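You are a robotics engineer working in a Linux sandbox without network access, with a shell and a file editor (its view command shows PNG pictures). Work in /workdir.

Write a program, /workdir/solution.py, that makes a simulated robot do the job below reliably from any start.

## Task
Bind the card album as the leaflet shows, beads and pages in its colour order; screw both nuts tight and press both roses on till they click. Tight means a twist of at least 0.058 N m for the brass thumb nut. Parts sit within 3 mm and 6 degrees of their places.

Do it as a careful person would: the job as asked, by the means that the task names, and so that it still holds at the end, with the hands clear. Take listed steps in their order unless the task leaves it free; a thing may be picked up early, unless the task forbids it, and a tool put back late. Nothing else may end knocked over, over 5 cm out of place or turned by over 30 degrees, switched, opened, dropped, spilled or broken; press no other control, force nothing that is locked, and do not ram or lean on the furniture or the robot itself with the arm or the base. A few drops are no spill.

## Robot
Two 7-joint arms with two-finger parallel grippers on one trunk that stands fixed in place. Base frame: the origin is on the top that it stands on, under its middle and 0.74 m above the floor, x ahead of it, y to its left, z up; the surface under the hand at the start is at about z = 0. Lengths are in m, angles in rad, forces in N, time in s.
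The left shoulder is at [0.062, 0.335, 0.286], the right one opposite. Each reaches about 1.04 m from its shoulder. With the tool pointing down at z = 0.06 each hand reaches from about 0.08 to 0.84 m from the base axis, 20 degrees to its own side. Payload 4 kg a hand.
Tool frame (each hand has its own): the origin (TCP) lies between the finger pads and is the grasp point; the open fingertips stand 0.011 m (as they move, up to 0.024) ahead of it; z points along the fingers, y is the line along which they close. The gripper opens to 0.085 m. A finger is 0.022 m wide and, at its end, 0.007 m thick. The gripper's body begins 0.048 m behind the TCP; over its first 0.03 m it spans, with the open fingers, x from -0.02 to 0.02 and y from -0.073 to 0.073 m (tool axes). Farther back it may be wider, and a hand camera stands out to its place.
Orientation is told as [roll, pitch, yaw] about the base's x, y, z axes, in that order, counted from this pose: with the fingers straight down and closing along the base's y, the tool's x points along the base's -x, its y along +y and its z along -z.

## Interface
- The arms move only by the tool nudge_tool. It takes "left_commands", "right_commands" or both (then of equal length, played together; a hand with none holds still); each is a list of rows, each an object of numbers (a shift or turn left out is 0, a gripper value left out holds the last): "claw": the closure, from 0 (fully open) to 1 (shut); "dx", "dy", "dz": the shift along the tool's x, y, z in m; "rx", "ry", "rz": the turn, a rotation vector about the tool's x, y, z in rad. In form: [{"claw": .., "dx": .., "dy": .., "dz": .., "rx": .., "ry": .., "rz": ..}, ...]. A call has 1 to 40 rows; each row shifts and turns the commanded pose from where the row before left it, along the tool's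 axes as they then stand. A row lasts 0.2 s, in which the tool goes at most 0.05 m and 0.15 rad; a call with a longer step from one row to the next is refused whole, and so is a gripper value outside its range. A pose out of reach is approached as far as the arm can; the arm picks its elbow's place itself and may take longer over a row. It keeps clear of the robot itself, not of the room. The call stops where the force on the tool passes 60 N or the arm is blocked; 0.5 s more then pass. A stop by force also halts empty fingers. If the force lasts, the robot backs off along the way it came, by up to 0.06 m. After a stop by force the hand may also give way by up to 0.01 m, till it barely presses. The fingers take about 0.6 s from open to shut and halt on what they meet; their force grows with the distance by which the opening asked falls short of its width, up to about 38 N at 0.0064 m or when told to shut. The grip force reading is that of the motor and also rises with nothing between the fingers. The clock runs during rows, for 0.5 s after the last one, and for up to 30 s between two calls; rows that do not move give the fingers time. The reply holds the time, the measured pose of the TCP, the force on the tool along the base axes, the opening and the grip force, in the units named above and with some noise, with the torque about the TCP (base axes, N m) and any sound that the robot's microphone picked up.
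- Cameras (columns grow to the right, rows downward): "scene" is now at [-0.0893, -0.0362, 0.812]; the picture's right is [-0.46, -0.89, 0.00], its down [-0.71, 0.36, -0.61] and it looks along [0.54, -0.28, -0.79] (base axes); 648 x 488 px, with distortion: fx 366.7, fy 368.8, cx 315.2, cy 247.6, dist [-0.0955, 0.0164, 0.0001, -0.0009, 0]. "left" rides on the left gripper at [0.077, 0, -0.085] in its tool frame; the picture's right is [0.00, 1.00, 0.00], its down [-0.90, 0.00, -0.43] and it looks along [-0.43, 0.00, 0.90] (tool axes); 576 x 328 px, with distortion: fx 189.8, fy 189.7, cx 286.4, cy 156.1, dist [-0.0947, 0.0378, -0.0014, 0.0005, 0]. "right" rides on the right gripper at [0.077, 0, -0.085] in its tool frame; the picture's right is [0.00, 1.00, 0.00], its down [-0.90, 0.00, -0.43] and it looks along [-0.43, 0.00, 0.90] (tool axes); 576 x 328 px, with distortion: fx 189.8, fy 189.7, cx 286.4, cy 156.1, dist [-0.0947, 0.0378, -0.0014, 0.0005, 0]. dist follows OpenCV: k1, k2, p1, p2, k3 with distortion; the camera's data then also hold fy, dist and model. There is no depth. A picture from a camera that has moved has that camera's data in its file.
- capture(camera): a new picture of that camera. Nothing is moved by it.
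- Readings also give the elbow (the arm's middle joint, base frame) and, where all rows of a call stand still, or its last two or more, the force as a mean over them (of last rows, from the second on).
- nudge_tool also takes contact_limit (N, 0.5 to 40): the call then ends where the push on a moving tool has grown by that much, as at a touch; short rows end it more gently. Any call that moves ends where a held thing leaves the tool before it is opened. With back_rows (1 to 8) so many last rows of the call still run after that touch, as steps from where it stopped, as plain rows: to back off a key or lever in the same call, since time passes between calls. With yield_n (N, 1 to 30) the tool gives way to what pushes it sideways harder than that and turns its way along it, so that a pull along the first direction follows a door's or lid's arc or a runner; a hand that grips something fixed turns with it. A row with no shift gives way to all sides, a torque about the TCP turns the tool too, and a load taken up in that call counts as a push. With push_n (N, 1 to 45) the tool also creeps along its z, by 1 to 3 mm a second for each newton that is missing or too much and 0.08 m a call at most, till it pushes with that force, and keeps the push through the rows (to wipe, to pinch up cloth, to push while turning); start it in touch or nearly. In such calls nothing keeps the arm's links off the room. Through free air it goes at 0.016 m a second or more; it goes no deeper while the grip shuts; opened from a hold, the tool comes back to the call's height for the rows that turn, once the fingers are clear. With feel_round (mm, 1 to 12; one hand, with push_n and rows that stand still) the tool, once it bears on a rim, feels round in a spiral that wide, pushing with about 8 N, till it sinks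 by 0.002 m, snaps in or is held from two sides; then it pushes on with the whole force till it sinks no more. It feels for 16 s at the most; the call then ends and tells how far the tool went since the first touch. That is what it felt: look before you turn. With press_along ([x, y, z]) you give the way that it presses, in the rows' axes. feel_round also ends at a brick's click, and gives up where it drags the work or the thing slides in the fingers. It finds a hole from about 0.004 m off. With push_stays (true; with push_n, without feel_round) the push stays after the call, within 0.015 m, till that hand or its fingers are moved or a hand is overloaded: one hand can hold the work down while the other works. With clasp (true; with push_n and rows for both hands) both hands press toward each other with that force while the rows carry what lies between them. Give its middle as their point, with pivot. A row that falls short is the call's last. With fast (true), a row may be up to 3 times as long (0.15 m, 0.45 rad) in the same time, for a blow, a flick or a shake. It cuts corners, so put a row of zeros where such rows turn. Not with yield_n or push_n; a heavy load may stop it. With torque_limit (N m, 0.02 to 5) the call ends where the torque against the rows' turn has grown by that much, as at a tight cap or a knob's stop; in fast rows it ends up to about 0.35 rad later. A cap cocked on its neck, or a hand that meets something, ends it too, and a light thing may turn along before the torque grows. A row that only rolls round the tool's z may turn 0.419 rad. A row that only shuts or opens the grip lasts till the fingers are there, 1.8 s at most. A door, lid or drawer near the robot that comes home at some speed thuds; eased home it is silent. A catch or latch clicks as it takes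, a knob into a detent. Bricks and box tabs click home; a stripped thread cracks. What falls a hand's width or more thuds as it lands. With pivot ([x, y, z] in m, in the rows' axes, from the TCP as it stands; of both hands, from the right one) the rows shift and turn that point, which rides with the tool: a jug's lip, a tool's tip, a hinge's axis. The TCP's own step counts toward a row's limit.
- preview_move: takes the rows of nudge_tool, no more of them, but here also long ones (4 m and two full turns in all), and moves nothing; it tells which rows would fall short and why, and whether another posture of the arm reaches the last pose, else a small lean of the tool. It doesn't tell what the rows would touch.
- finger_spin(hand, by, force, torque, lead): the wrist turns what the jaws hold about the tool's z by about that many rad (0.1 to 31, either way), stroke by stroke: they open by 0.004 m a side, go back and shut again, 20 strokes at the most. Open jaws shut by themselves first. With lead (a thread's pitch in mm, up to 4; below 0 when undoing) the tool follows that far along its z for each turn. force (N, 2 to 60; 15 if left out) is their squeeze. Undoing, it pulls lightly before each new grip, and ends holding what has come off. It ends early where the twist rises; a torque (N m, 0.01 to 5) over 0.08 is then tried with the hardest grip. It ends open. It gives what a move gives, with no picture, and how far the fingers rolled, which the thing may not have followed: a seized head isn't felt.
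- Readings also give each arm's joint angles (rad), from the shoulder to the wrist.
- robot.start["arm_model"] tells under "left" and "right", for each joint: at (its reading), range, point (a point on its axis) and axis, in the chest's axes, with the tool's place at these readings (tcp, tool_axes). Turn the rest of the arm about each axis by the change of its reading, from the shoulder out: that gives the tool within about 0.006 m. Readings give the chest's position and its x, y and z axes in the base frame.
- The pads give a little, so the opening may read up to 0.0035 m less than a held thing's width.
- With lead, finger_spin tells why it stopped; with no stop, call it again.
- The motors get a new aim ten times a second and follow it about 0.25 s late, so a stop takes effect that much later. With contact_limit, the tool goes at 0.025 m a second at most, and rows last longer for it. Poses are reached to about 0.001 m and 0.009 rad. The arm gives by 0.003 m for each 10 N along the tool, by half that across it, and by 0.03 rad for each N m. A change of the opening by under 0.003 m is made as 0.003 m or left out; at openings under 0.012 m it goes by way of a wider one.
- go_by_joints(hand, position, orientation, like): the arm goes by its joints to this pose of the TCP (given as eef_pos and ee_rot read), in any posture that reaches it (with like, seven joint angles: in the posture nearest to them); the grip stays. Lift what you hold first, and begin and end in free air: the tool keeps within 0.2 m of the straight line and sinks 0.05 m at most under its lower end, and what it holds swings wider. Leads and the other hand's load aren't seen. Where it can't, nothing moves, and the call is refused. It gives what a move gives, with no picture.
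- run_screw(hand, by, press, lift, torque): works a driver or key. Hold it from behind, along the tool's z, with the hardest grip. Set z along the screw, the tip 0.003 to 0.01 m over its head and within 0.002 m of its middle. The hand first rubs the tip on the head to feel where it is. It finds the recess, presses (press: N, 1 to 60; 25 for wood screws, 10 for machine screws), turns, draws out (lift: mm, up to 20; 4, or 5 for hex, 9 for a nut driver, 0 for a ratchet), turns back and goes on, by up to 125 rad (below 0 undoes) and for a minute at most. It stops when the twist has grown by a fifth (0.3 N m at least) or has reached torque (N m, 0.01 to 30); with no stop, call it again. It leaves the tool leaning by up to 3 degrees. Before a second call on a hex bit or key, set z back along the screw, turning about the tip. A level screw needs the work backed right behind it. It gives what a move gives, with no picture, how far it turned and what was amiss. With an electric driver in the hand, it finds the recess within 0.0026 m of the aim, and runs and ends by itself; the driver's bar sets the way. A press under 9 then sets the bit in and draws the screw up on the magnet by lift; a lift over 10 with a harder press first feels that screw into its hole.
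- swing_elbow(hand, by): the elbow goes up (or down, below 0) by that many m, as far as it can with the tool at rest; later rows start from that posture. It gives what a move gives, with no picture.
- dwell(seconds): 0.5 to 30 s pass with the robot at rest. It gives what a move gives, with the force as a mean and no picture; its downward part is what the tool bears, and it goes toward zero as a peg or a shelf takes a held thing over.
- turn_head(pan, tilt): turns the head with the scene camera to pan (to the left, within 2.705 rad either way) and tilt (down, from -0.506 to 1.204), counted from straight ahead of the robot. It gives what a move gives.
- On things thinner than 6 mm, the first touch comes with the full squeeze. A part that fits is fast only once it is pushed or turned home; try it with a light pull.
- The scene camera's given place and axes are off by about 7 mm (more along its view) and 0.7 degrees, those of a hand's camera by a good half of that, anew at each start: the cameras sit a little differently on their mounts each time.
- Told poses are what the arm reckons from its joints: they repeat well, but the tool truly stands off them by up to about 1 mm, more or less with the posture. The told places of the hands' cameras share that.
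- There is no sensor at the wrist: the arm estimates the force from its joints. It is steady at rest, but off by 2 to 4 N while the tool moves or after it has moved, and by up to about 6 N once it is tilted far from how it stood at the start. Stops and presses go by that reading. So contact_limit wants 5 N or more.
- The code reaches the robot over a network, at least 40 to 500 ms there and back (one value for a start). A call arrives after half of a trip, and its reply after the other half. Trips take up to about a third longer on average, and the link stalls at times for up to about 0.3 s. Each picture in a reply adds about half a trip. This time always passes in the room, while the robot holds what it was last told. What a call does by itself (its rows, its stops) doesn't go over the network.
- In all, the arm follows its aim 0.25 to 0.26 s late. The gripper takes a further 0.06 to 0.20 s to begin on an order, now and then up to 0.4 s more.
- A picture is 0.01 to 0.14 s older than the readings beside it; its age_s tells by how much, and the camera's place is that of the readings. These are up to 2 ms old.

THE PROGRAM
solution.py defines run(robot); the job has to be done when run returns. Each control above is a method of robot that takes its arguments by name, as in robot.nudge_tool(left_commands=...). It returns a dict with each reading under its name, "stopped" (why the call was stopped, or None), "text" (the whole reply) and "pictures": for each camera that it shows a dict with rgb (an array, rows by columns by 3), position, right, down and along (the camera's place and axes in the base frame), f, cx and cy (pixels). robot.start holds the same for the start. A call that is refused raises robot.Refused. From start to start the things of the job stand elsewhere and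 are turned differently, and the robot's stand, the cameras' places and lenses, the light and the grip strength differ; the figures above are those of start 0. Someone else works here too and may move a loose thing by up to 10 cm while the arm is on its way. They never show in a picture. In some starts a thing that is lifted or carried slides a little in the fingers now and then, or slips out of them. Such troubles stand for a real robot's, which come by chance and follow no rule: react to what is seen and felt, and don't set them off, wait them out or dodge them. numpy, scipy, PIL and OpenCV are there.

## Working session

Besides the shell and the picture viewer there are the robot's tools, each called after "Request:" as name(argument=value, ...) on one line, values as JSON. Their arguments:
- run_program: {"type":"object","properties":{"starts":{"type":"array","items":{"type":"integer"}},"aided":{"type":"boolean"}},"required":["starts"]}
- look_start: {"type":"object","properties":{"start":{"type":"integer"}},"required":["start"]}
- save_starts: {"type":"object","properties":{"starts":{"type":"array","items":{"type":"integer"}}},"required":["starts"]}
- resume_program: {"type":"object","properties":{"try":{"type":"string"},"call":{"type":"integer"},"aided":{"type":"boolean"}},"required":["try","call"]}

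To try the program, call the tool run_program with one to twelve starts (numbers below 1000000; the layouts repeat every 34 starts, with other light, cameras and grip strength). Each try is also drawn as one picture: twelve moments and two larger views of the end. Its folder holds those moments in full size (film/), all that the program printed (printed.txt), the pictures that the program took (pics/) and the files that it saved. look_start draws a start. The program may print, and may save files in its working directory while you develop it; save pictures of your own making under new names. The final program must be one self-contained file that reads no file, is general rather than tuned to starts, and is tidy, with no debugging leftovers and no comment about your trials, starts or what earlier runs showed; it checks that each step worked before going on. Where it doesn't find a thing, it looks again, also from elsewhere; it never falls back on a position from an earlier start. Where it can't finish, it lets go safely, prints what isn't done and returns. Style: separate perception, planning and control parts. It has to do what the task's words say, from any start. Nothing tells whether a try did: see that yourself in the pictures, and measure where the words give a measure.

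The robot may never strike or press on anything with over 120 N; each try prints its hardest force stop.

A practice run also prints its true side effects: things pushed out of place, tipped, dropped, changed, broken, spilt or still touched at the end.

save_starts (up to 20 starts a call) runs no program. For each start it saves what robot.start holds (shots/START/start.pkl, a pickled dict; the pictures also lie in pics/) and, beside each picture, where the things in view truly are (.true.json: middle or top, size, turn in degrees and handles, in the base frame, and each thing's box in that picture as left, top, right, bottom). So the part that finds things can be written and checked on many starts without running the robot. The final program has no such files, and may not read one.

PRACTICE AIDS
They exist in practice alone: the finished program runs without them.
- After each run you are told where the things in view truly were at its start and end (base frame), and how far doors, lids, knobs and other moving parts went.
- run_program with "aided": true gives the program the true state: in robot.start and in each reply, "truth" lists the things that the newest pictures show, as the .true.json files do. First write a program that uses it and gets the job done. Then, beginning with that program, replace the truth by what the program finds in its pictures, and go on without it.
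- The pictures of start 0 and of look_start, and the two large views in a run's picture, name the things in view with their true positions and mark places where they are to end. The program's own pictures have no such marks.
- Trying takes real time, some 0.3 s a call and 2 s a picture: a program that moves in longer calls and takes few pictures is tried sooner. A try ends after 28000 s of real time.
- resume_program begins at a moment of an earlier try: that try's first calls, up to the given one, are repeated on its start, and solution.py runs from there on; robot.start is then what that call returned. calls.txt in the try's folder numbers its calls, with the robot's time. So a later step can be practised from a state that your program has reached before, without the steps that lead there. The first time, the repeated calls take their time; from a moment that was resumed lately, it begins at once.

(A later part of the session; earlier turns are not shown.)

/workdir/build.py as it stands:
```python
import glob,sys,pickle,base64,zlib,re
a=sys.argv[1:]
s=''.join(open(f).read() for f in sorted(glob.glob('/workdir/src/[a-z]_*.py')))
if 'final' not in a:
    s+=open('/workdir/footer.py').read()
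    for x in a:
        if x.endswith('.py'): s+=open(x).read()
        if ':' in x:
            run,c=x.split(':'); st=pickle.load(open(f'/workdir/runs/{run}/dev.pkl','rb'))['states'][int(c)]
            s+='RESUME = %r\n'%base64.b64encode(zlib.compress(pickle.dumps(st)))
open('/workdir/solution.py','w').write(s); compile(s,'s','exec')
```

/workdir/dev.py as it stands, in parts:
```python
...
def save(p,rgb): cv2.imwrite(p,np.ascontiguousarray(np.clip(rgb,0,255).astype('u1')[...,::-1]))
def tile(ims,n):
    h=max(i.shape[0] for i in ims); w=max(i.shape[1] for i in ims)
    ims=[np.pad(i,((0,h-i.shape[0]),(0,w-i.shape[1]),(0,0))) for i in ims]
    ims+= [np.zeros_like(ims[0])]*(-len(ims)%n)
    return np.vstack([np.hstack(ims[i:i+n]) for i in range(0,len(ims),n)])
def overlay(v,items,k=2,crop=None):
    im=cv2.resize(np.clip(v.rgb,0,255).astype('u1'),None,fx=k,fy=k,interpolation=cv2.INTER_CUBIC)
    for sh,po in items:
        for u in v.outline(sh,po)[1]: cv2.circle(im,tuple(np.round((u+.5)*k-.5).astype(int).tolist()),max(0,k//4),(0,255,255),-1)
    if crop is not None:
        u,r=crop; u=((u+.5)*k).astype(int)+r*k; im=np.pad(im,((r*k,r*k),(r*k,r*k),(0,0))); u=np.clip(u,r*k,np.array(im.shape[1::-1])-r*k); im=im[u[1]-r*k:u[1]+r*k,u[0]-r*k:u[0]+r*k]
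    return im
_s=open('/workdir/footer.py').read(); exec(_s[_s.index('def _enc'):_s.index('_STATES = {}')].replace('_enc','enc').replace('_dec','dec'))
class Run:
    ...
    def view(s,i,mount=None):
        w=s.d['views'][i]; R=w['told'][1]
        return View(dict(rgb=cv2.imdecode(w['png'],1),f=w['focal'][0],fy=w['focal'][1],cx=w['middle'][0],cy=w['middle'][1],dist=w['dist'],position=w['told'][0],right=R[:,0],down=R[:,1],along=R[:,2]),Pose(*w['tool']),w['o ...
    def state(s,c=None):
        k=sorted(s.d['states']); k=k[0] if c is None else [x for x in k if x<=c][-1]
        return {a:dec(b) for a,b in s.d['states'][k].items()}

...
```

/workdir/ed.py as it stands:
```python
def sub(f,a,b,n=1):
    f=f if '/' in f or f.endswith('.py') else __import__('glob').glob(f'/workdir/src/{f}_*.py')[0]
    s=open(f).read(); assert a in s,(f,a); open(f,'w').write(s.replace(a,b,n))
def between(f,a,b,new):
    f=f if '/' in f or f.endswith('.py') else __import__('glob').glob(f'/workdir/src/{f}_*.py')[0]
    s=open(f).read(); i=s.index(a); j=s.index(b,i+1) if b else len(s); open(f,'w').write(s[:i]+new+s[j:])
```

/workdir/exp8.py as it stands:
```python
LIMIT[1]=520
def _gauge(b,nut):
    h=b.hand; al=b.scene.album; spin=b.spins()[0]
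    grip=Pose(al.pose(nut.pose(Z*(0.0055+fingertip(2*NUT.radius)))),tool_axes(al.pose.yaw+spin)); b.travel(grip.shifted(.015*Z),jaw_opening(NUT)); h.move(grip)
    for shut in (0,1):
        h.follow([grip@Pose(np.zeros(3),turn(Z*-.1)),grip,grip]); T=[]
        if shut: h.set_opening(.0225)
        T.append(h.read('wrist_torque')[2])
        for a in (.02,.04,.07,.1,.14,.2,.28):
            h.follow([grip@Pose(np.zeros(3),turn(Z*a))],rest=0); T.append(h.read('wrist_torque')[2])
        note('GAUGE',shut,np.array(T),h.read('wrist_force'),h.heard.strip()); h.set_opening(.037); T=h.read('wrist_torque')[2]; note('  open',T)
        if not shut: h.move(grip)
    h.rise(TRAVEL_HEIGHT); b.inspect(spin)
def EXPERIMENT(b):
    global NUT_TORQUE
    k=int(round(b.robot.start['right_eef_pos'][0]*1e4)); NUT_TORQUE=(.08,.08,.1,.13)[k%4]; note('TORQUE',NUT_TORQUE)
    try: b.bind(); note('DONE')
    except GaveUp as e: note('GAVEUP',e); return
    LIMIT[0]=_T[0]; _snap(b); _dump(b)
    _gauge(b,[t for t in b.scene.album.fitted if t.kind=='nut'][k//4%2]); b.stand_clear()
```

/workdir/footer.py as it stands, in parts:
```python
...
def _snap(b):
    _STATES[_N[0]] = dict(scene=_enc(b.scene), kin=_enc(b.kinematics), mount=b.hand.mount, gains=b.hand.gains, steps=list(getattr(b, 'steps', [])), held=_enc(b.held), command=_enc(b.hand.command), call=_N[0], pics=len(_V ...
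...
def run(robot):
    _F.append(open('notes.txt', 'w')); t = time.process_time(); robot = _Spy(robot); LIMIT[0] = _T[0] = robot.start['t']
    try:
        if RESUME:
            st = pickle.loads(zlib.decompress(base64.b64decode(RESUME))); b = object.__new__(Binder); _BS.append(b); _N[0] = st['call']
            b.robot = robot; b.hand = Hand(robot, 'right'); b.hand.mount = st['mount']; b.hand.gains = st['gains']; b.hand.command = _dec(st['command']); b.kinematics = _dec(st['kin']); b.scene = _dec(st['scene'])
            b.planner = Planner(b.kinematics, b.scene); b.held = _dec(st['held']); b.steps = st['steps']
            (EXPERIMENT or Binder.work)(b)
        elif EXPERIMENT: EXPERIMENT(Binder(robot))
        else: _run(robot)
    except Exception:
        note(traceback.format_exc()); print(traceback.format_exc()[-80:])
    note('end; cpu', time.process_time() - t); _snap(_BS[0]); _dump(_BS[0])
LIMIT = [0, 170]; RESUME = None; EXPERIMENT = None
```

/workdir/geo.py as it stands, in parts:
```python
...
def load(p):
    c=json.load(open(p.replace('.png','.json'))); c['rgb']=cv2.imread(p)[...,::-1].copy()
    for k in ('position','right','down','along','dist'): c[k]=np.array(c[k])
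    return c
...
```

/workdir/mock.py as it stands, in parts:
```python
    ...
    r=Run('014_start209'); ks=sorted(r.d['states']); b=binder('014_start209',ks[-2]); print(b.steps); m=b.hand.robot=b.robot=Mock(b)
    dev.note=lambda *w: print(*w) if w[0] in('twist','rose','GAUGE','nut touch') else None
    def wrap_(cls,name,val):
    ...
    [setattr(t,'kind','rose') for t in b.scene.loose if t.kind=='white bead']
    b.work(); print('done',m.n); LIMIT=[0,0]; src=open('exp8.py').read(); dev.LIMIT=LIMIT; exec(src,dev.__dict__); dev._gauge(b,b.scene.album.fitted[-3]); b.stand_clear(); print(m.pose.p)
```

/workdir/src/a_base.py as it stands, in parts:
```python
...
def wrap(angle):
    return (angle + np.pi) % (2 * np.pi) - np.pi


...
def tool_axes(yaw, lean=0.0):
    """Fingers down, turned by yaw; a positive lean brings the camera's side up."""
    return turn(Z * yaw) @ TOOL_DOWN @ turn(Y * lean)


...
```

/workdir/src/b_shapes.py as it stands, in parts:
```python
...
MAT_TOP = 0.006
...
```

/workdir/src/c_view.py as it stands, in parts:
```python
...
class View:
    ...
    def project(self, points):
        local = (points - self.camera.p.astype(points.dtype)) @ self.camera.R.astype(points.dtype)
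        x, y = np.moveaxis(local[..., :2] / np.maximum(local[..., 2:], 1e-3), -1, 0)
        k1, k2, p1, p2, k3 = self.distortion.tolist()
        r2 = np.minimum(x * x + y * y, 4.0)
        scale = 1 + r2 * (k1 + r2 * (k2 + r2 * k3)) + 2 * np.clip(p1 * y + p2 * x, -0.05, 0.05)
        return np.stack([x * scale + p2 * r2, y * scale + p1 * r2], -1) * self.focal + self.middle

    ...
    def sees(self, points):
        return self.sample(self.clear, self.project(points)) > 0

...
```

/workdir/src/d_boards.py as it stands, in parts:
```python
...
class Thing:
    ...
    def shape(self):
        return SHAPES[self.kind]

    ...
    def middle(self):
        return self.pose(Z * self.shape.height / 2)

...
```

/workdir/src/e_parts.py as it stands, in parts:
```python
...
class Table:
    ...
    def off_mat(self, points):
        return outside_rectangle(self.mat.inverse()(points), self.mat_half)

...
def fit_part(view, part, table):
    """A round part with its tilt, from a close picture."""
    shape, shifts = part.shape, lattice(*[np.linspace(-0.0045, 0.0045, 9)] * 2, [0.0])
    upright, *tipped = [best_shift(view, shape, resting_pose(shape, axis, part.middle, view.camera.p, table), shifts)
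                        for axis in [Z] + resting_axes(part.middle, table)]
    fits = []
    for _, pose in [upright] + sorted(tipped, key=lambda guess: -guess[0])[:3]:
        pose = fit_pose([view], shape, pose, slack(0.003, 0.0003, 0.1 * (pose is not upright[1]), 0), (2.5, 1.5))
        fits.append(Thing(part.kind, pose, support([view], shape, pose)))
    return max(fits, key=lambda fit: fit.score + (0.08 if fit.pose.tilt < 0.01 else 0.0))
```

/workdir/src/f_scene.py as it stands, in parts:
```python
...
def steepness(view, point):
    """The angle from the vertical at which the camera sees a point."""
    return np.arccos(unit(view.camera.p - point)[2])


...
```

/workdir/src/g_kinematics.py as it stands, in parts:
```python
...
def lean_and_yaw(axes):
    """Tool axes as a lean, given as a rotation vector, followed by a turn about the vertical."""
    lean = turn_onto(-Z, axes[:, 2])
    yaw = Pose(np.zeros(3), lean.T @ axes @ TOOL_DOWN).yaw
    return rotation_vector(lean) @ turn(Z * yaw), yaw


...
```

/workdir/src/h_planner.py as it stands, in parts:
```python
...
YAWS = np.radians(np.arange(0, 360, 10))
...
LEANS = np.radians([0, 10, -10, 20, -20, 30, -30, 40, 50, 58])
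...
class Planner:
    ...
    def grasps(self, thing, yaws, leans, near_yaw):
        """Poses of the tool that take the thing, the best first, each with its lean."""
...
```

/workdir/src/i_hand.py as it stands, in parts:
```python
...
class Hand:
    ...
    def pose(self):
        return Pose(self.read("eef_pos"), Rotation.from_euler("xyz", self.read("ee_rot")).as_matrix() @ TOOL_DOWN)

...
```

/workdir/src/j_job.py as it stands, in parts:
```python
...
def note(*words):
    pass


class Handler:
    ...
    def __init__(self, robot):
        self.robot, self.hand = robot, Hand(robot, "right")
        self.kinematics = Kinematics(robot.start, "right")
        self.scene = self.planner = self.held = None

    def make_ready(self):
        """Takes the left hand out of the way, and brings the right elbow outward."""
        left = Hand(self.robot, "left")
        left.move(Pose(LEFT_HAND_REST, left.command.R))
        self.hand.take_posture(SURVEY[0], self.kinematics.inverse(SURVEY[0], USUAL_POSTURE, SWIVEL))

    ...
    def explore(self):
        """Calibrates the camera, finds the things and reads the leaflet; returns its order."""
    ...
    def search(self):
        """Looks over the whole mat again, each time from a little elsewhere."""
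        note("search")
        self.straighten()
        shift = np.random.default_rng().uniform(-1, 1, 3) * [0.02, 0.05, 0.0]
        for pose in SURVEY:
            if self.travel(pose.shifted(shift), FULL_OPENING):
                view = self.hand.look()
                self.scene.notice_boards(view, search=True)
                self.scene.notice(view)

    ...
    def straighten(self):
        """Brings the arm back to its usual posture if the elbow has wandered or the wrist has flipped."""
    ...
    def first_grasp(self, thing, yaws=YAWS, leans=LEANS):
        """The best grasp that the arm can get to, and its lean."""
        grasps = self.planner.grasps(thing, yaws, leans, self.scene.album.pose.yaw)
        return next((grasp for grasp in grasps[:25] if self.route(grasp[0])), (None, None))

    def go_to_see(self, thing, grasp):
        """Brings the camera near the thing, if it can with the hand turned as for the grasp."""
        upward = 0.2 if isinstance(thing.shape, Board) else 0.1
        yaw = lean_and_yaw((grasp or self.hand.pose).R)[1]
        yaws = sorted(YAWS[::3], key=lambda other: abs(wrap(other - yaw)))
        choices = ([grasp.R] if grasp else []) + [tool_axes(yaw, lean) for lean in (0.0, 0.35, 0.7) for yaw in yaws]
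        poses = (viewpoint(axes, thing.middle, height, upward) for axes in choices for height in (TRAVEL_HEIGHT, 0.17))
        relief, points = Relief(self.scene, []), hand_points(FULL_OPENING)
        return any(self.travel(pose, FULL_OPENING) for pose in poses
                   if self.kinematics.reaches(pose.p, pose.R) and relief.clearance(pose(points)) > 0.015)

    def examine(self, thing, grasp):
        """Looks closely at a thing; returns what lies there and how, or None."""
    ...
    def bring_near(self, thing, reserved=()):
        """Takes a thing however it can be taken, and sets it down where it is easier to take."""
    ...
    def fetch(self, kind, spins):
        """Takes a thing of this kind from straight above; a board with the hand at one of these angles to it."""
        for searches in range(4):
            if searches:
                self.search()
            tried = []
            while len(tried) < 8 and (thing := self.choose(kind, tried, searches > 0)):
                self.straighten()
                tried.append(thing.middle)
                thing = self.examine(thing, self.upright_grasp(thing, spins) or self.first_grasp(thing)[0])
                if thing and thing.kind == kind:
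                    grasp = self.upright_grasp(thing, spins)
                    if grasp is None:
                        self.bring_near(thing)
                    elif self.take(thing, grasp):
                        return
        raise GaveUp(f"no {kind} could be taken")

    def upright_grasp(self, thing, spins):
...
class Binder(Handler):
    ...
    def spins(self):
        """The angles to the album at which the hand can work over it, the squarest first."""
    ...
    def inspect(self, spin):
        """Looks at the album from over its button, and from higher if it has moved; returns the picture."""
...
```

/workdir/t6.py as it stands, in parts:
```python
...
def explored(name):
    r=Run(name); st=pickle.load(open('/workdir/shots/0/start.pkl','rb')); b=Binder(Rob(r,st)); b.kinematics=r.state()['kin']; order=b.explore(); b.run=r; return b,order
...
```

```bash
cd /workdir; sed -i "s/    b.work(); print/    print([(t.kind,t.middle) for t in b.scene.loose]); b.scene.loose.append(Thing('rose',Pose(np.array([.7337,-.3828,.0035]),turn(X*.27)))); b.work(); print/" mock.py; python mock.py | grep -v "^twist\|^rose" | cut -c1-300; grep -n "white bead \[ 0.7[23]\|search\|lost" runs/014_start209/notes.txt
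```

```text
[('nut', 0), ('nut', 1), ('rose', 0), ('rose', 1)]
[('nut', array([ 0.676 , -0.069 ,  0.0125])), ('rose', array([ 0.736 , -0.3867,  0.008 ])), ('nut', array([ 0.5338, -0.0329,  0.0125])), ('rose', array([ 0.4197, -0.2954,  0.014 ]))]
nut touch -6.999899344113741
nut touch -7.000000000000006Traceback (most recent call last):
  File "/workdir/mock.py", line 28, in <module>
    print([(t.kind,t.middle) for t in b.scene.loose]); b.scene.loose.append(Thing('rose',Pose(np.array([.7337,-.3828,.0035]),turn(X*.27)))); b.work(); print('done',m.n); LIMIT=[0,0]; src=open('exp8.py').read(); dev.LIMIT=LIMIT; exec(src,dev.__dict__); dev._gauge(b,b.scene.album.fitted[-3]); b.stand_clear(); print(m.pose.p)
                                                                                                                                             ~~~~~~^^
  File "/workdir/src/j_job.py", line 487, in work
    self.add(*self.steps[0])
    ~~~~~~~~^^^^^^^^^^^^^^^^
  File "/workdir/src/j_job.py", line 464, in add
    self.fetch(kind, spins)
    ~~~~~~~~~~^^^^^^^^^^^^^
  File "/workdir/src/j_job.py", line 280, in fetch
    raise GaveUp(f"no {kind} could be taken")
dev.GaveUp: no rose could be taken
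```

```bash
cd /workdir; sed -i "s/b.scene.loose.append(Thing('rose',Pose(np.array(\[.7337,-.3828,.0035\]),turn(X\*.27)))); //; s/if w\[0\] in('twist','rose','GAUGE','nut touch') else None/if len(b.steps)<2 and w[0]!='rose' else None/" mock.py; python mock.py 2>&1| grep -v "^twist\|^rose" | cut -c1-200 | head -30
```

```text
[('nut', 0), ('nut', 1), ('rose', 0), ('rose', 1)]
[('nut', array([ 0.676 , -0.069 ,  0.0125])), ('rose', array([ 0.736 , -0.3867,  0.008 ])), ('nut', array([ 0.5338, -0.0329,  0.0125])), ('rose', array([ 0.4197, -0.2954,  0.014 ]))]
examined rose [ 0.736  -0.3867  0.    ] 0.0 4.131455770617463
straighten [ 0.0373  1.0853  0.4383  0.6585 -0.3878  1.4494 -2.9131] -0.3672662769362492
straightened [-0.5562  0.5969 -1.2419  1.5488  0.5696  1.4071  2.4   ] 0.6997644153524978
examined rose [ 0.736  -0.3867  0.    ] 0.0 4.131455770617463
search
examined rose [ 0.736  -0.3867  0.    ] 0.0 4.131455770617463
examined rose [ 0.736  -0.3867  0.    ] 0.0 4.131455770617463
search
examined rose [ 0.736  -0.3867  0.    ] 0.0 4.131455770617463
examined rose [ 0.736  -0.3867  0.    ] 0.0 4.131455770617463
search
examined rose [ 0.736  -0.3867  0.    ] 0.0 4.131455770617463
examined rose [ 0.736  -0.3867  0.    ] 0.0 4.131455770617463
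Traceback (most recent call last):
  File "/workdir/mock.py", line 28, in <module>
    print([(t.kind,t.middle) for t in b.scene.loose]); b.work(); print('done',m.n); LIMIT=[0,0]; src=open('exp8.py').read(); dev.LIMIT=LIMIT; exec(src,dev.__dict__); dev._gauge(b,b.scene.album.fitted[
                                                       ~~~~~~^^
  File "/workdir/src/j_job.py", line 487, in work
    self.add(*self.steps[0])
    ~~~~~~~~^^^^^^^^^^^^^^^^
  File "/workdir/src/j_job.py", line 464, in add
    self.fetch(kind, spins)
    ~~~~~~~~~~^^^^^^^^^^^^^
  File "/workdir/src/j_job.py", line 280, in fetch
    raise GaveUp(f"no {kind} could be taken")
dev.GaveUp: no rose could be taken
```

```bash
cd /workdir; cat > t2.py <<'E'
from ed import *
sub('e','''    return max(fits, key=lambda fit: fit.score + (0.08 if fit.pose.tilt < 0.01 else 0.0))''','''
    def credit(fit):
        if fit.pose.tilt > 0.01:
            return fit.score
        in_the_mat = fit.pose.p[2] < MAT_TOP / 2 and table.off_mat(fit.middle) < shape.radius - 0.002
        return fit.score + (-0.3 if in_the_mat else 0.08)

    return max(fits, key=credit)''')
between('j','    def go_to_see(self, thing, grasp):','        poses = (viewpoint','''    def go_to_see(self, thing, grasp):
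        """Brings the camera near the thing, with the hand turned as for the grasp or else any way."""
        upward = 0.2 if isinstance(thing.shape, Board) else 0.1
        yaw = lean_and_yaw(grasp.R)[1] if grasp else self.random.choice(YAWS)
        yaws = sorted(YAWS[::3], key=lambda other: abs(wrap(other - yaw)))
        choices = ([grasp.R] if grasp else []) + [tool_axes(yaw, lean) for lean in (0.0, 0.35, 0.7) for yaw in yaws]
''')
sub('j','np.random.default_rng().uniform','self.random.uniform')
sub('j','''        self.scene = self.planner = self.held = None
''','''        self.scene = self.planner = self.held = None
        self.random = np.random.default_rng()
''')
sub('j','''                tried.append(thing.middle)
                thing = self.examine(thing, self.upright_grasp(thing, spins) or self.first_grasp(thing)[0])
''','''                again = any(np.linalg.norm(thing.middle - place) < 0.02 for place in tried)
                tried.append(thing.middle)
                thing = self.examine(thing, None if again else self.upright_grasp(thing, spins) or self.first_grasp(thing)[0])
''')
sub('footer.py',"b.robot = robot;","b.robot = robot; b.random = np.random.default_rng();")
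sub('dev.py',"b.run=r\n","b.run=r; b.random=np.random.default_rng()\n")
E
python t2.py; cat > t1.py <<'E'
from dev import *
ims=[]
for n in ('014_start209','015_start13','016_start14','008_start113'):
    sc=dec(pickle.load(open(f'v/{n}.pkl','rb'))); r=Run(n); s=int(n.split('start')[1])%34
    w=max([t for t in sc.loose if t.kind in('white bead','rose')],key=lambda t:sc.table.off_mat(t.middle)-(abs(t.middle[0]-{209:.735,13:.687,14:.45,113:.72}[int(n.split('start')[1])])>.01)); w.kind='rose'
    if n[:3]=='008': b,_=__import__('replay').explored(n); r.mount=b.hand.mount; r.gains=b.hand.gains
    vs=sorted([r.view(i) for i in range(r.n if n[:3]!='008' else 7)],key=lambda v:np.linalg.norm(v.camera.p-w.middle)+1-v.sees(w.middle[None])[0]+(steepness(v,w.middle)>.95))[:3]
    for v in vs:
        f=fit_part(v,w,sc.table); ims.append(overlay(v,[(f.shape,f.pose)],4,(v.project(w.middle[None])[0],24)))
        p=w.pose; w.pose=f.pose; P=Planner(r.state()['kin'],sc); g=P.grasps(w,YAWS,LEANS,0); w.pose=p; print(n,f.middle,np.degrees(f.pose.tilt).round(),f.score.round(2),len(g),[(int(np.degrees(lean_and_yaw(a.R)[1])),int(np.degrees(l))) for a,l in g[:3]])
save('v/a.png',tile(ims,6))
E
python t1.py
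```

```text
014_start209 [ 0.7345 -0.3852  0.0111] 17.0 0.7 36 [(-100, 10), (-100, 20), (-109, 0)]
014_start209 [ 0.7341 -0.3852  0.0112] 15.0 0.8 36 [(100, -10), (-100, 10), (110, 0)]
014_start209 [ 0.7356 -0.3848  0.0111] 17.0 0.62 33 [(-100, 10), (100, -10), (90, -20)]
015_start13 [ 0.6864 -0.3795  0.014 ] 0.0 0.63 235 [(-140, 0), (140, 0), (-149, 0)]
015_start13 [ 0.687 -0.379  0.014] 0.0 0.57 234 [(-149, 0), (150, 0), (-160, 0)]
015_start13 [ 0.687  -0.3785  0.014 ] 0.0 0.54 233 [(-149, 0), (150, 0), (-160, 0)]
016_start14 [ 0.4498 -0.3897  0.008 ] 0.0 0.58 18 [(90, 0), (-90, 0), (90, 10)]
016_start14 [ 0.4497 -0.3859  0.0113] 11.0 0.73 77 [(-100, 10), (-100, 20), (100, -10)]
016_start14 [ 0.4498 -0.3847  0.0112] 15.0 0.58 61 [(-100, 20), (90, -20), (-90, 20)]
008_start113 [ 0.72   -0.3906  0.008 ] 0.0 0.73 16 [(90, 0), (-90, 0), (90, 10)]
008_start113 [ 0.7195 -0.3906  0.008 ] 0.0 0.65 16 [(-90, 0), (90, 0), (90, 10)]Traceback (most recent call last):
  File "/workdir/t1.py", line 10, in <module>
    p=w.pose; w.pose=f.pose; P=Planner(r.state()['kin'],sc); g=P.grasps(w,YAWS,LEANS,0); w.pose=p; print(n,f.middle,np.degrees(f.pose.tilt).round(),f.score.round(2),len(g),[(int(np.degrees(lean_and_yaw(a.R)[1])),int(np.degrees(l))) for a,l in g[:3]])
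                                                                                                                                                    ^^^^^^^^^^^^^
AttributeError: 'float' object has no attribute 'round'
```

View /workdir/v/a.png

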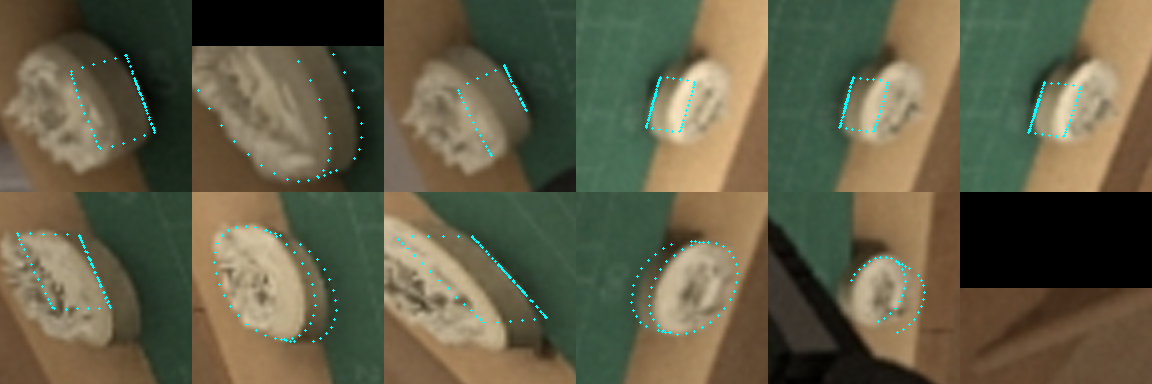

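```bash
cd /workdir; cat > exp9.py <<'E'
LIMIT[1]=420
def EXPERIMENT(b):
    b.make_ready(); o=b.explore(); b.straighten(); b.inspect(b.spins()[0]); sc=b.scene; _snap(b)
    note('COUNT',sorted((k,sum(t.kind==k for t in sc.loose)) for k in ('pink bead','white bead','nut','rose')),sum(isinstance(t.shape,Board) for t in sc.loose),b.spins())
    done=[]
    for _ in range(12):
        sp=b.spins(); hard=[t for t in sc.loose if not b.upright_grasp(t,sp) and not any(np.linalg.norm(t.middle-d)<.02 for d in done)]
        if not hard: break
        t=min(hard,key=lambda t:isinstance(t.shape,Board)); done.append(t.middle); note('HARD',t.kind,t.middle,sc.table.off_mat(t.middle)); kind=t.kind
        for k in range(5):
            b.straighten(); m=t.middle; t=b.examine(t,None if k and np.linalg.norm(m-done[-1])<.02 else b.upright_grasp(t,sp) or b.first_grasp(t)[0])
            if t is None: note('GONE'); break
            if b.upright_grasp(t,sp): note('READY',t.kind,k); break
            b.bring_near(t)
            if t not in sc.loose: t=[x for x in sc.loose if x.kind==t.kind][-1]
        else: note('FAILED',kind)
E
python build.py exp9.py
```

```text
(no output)
```

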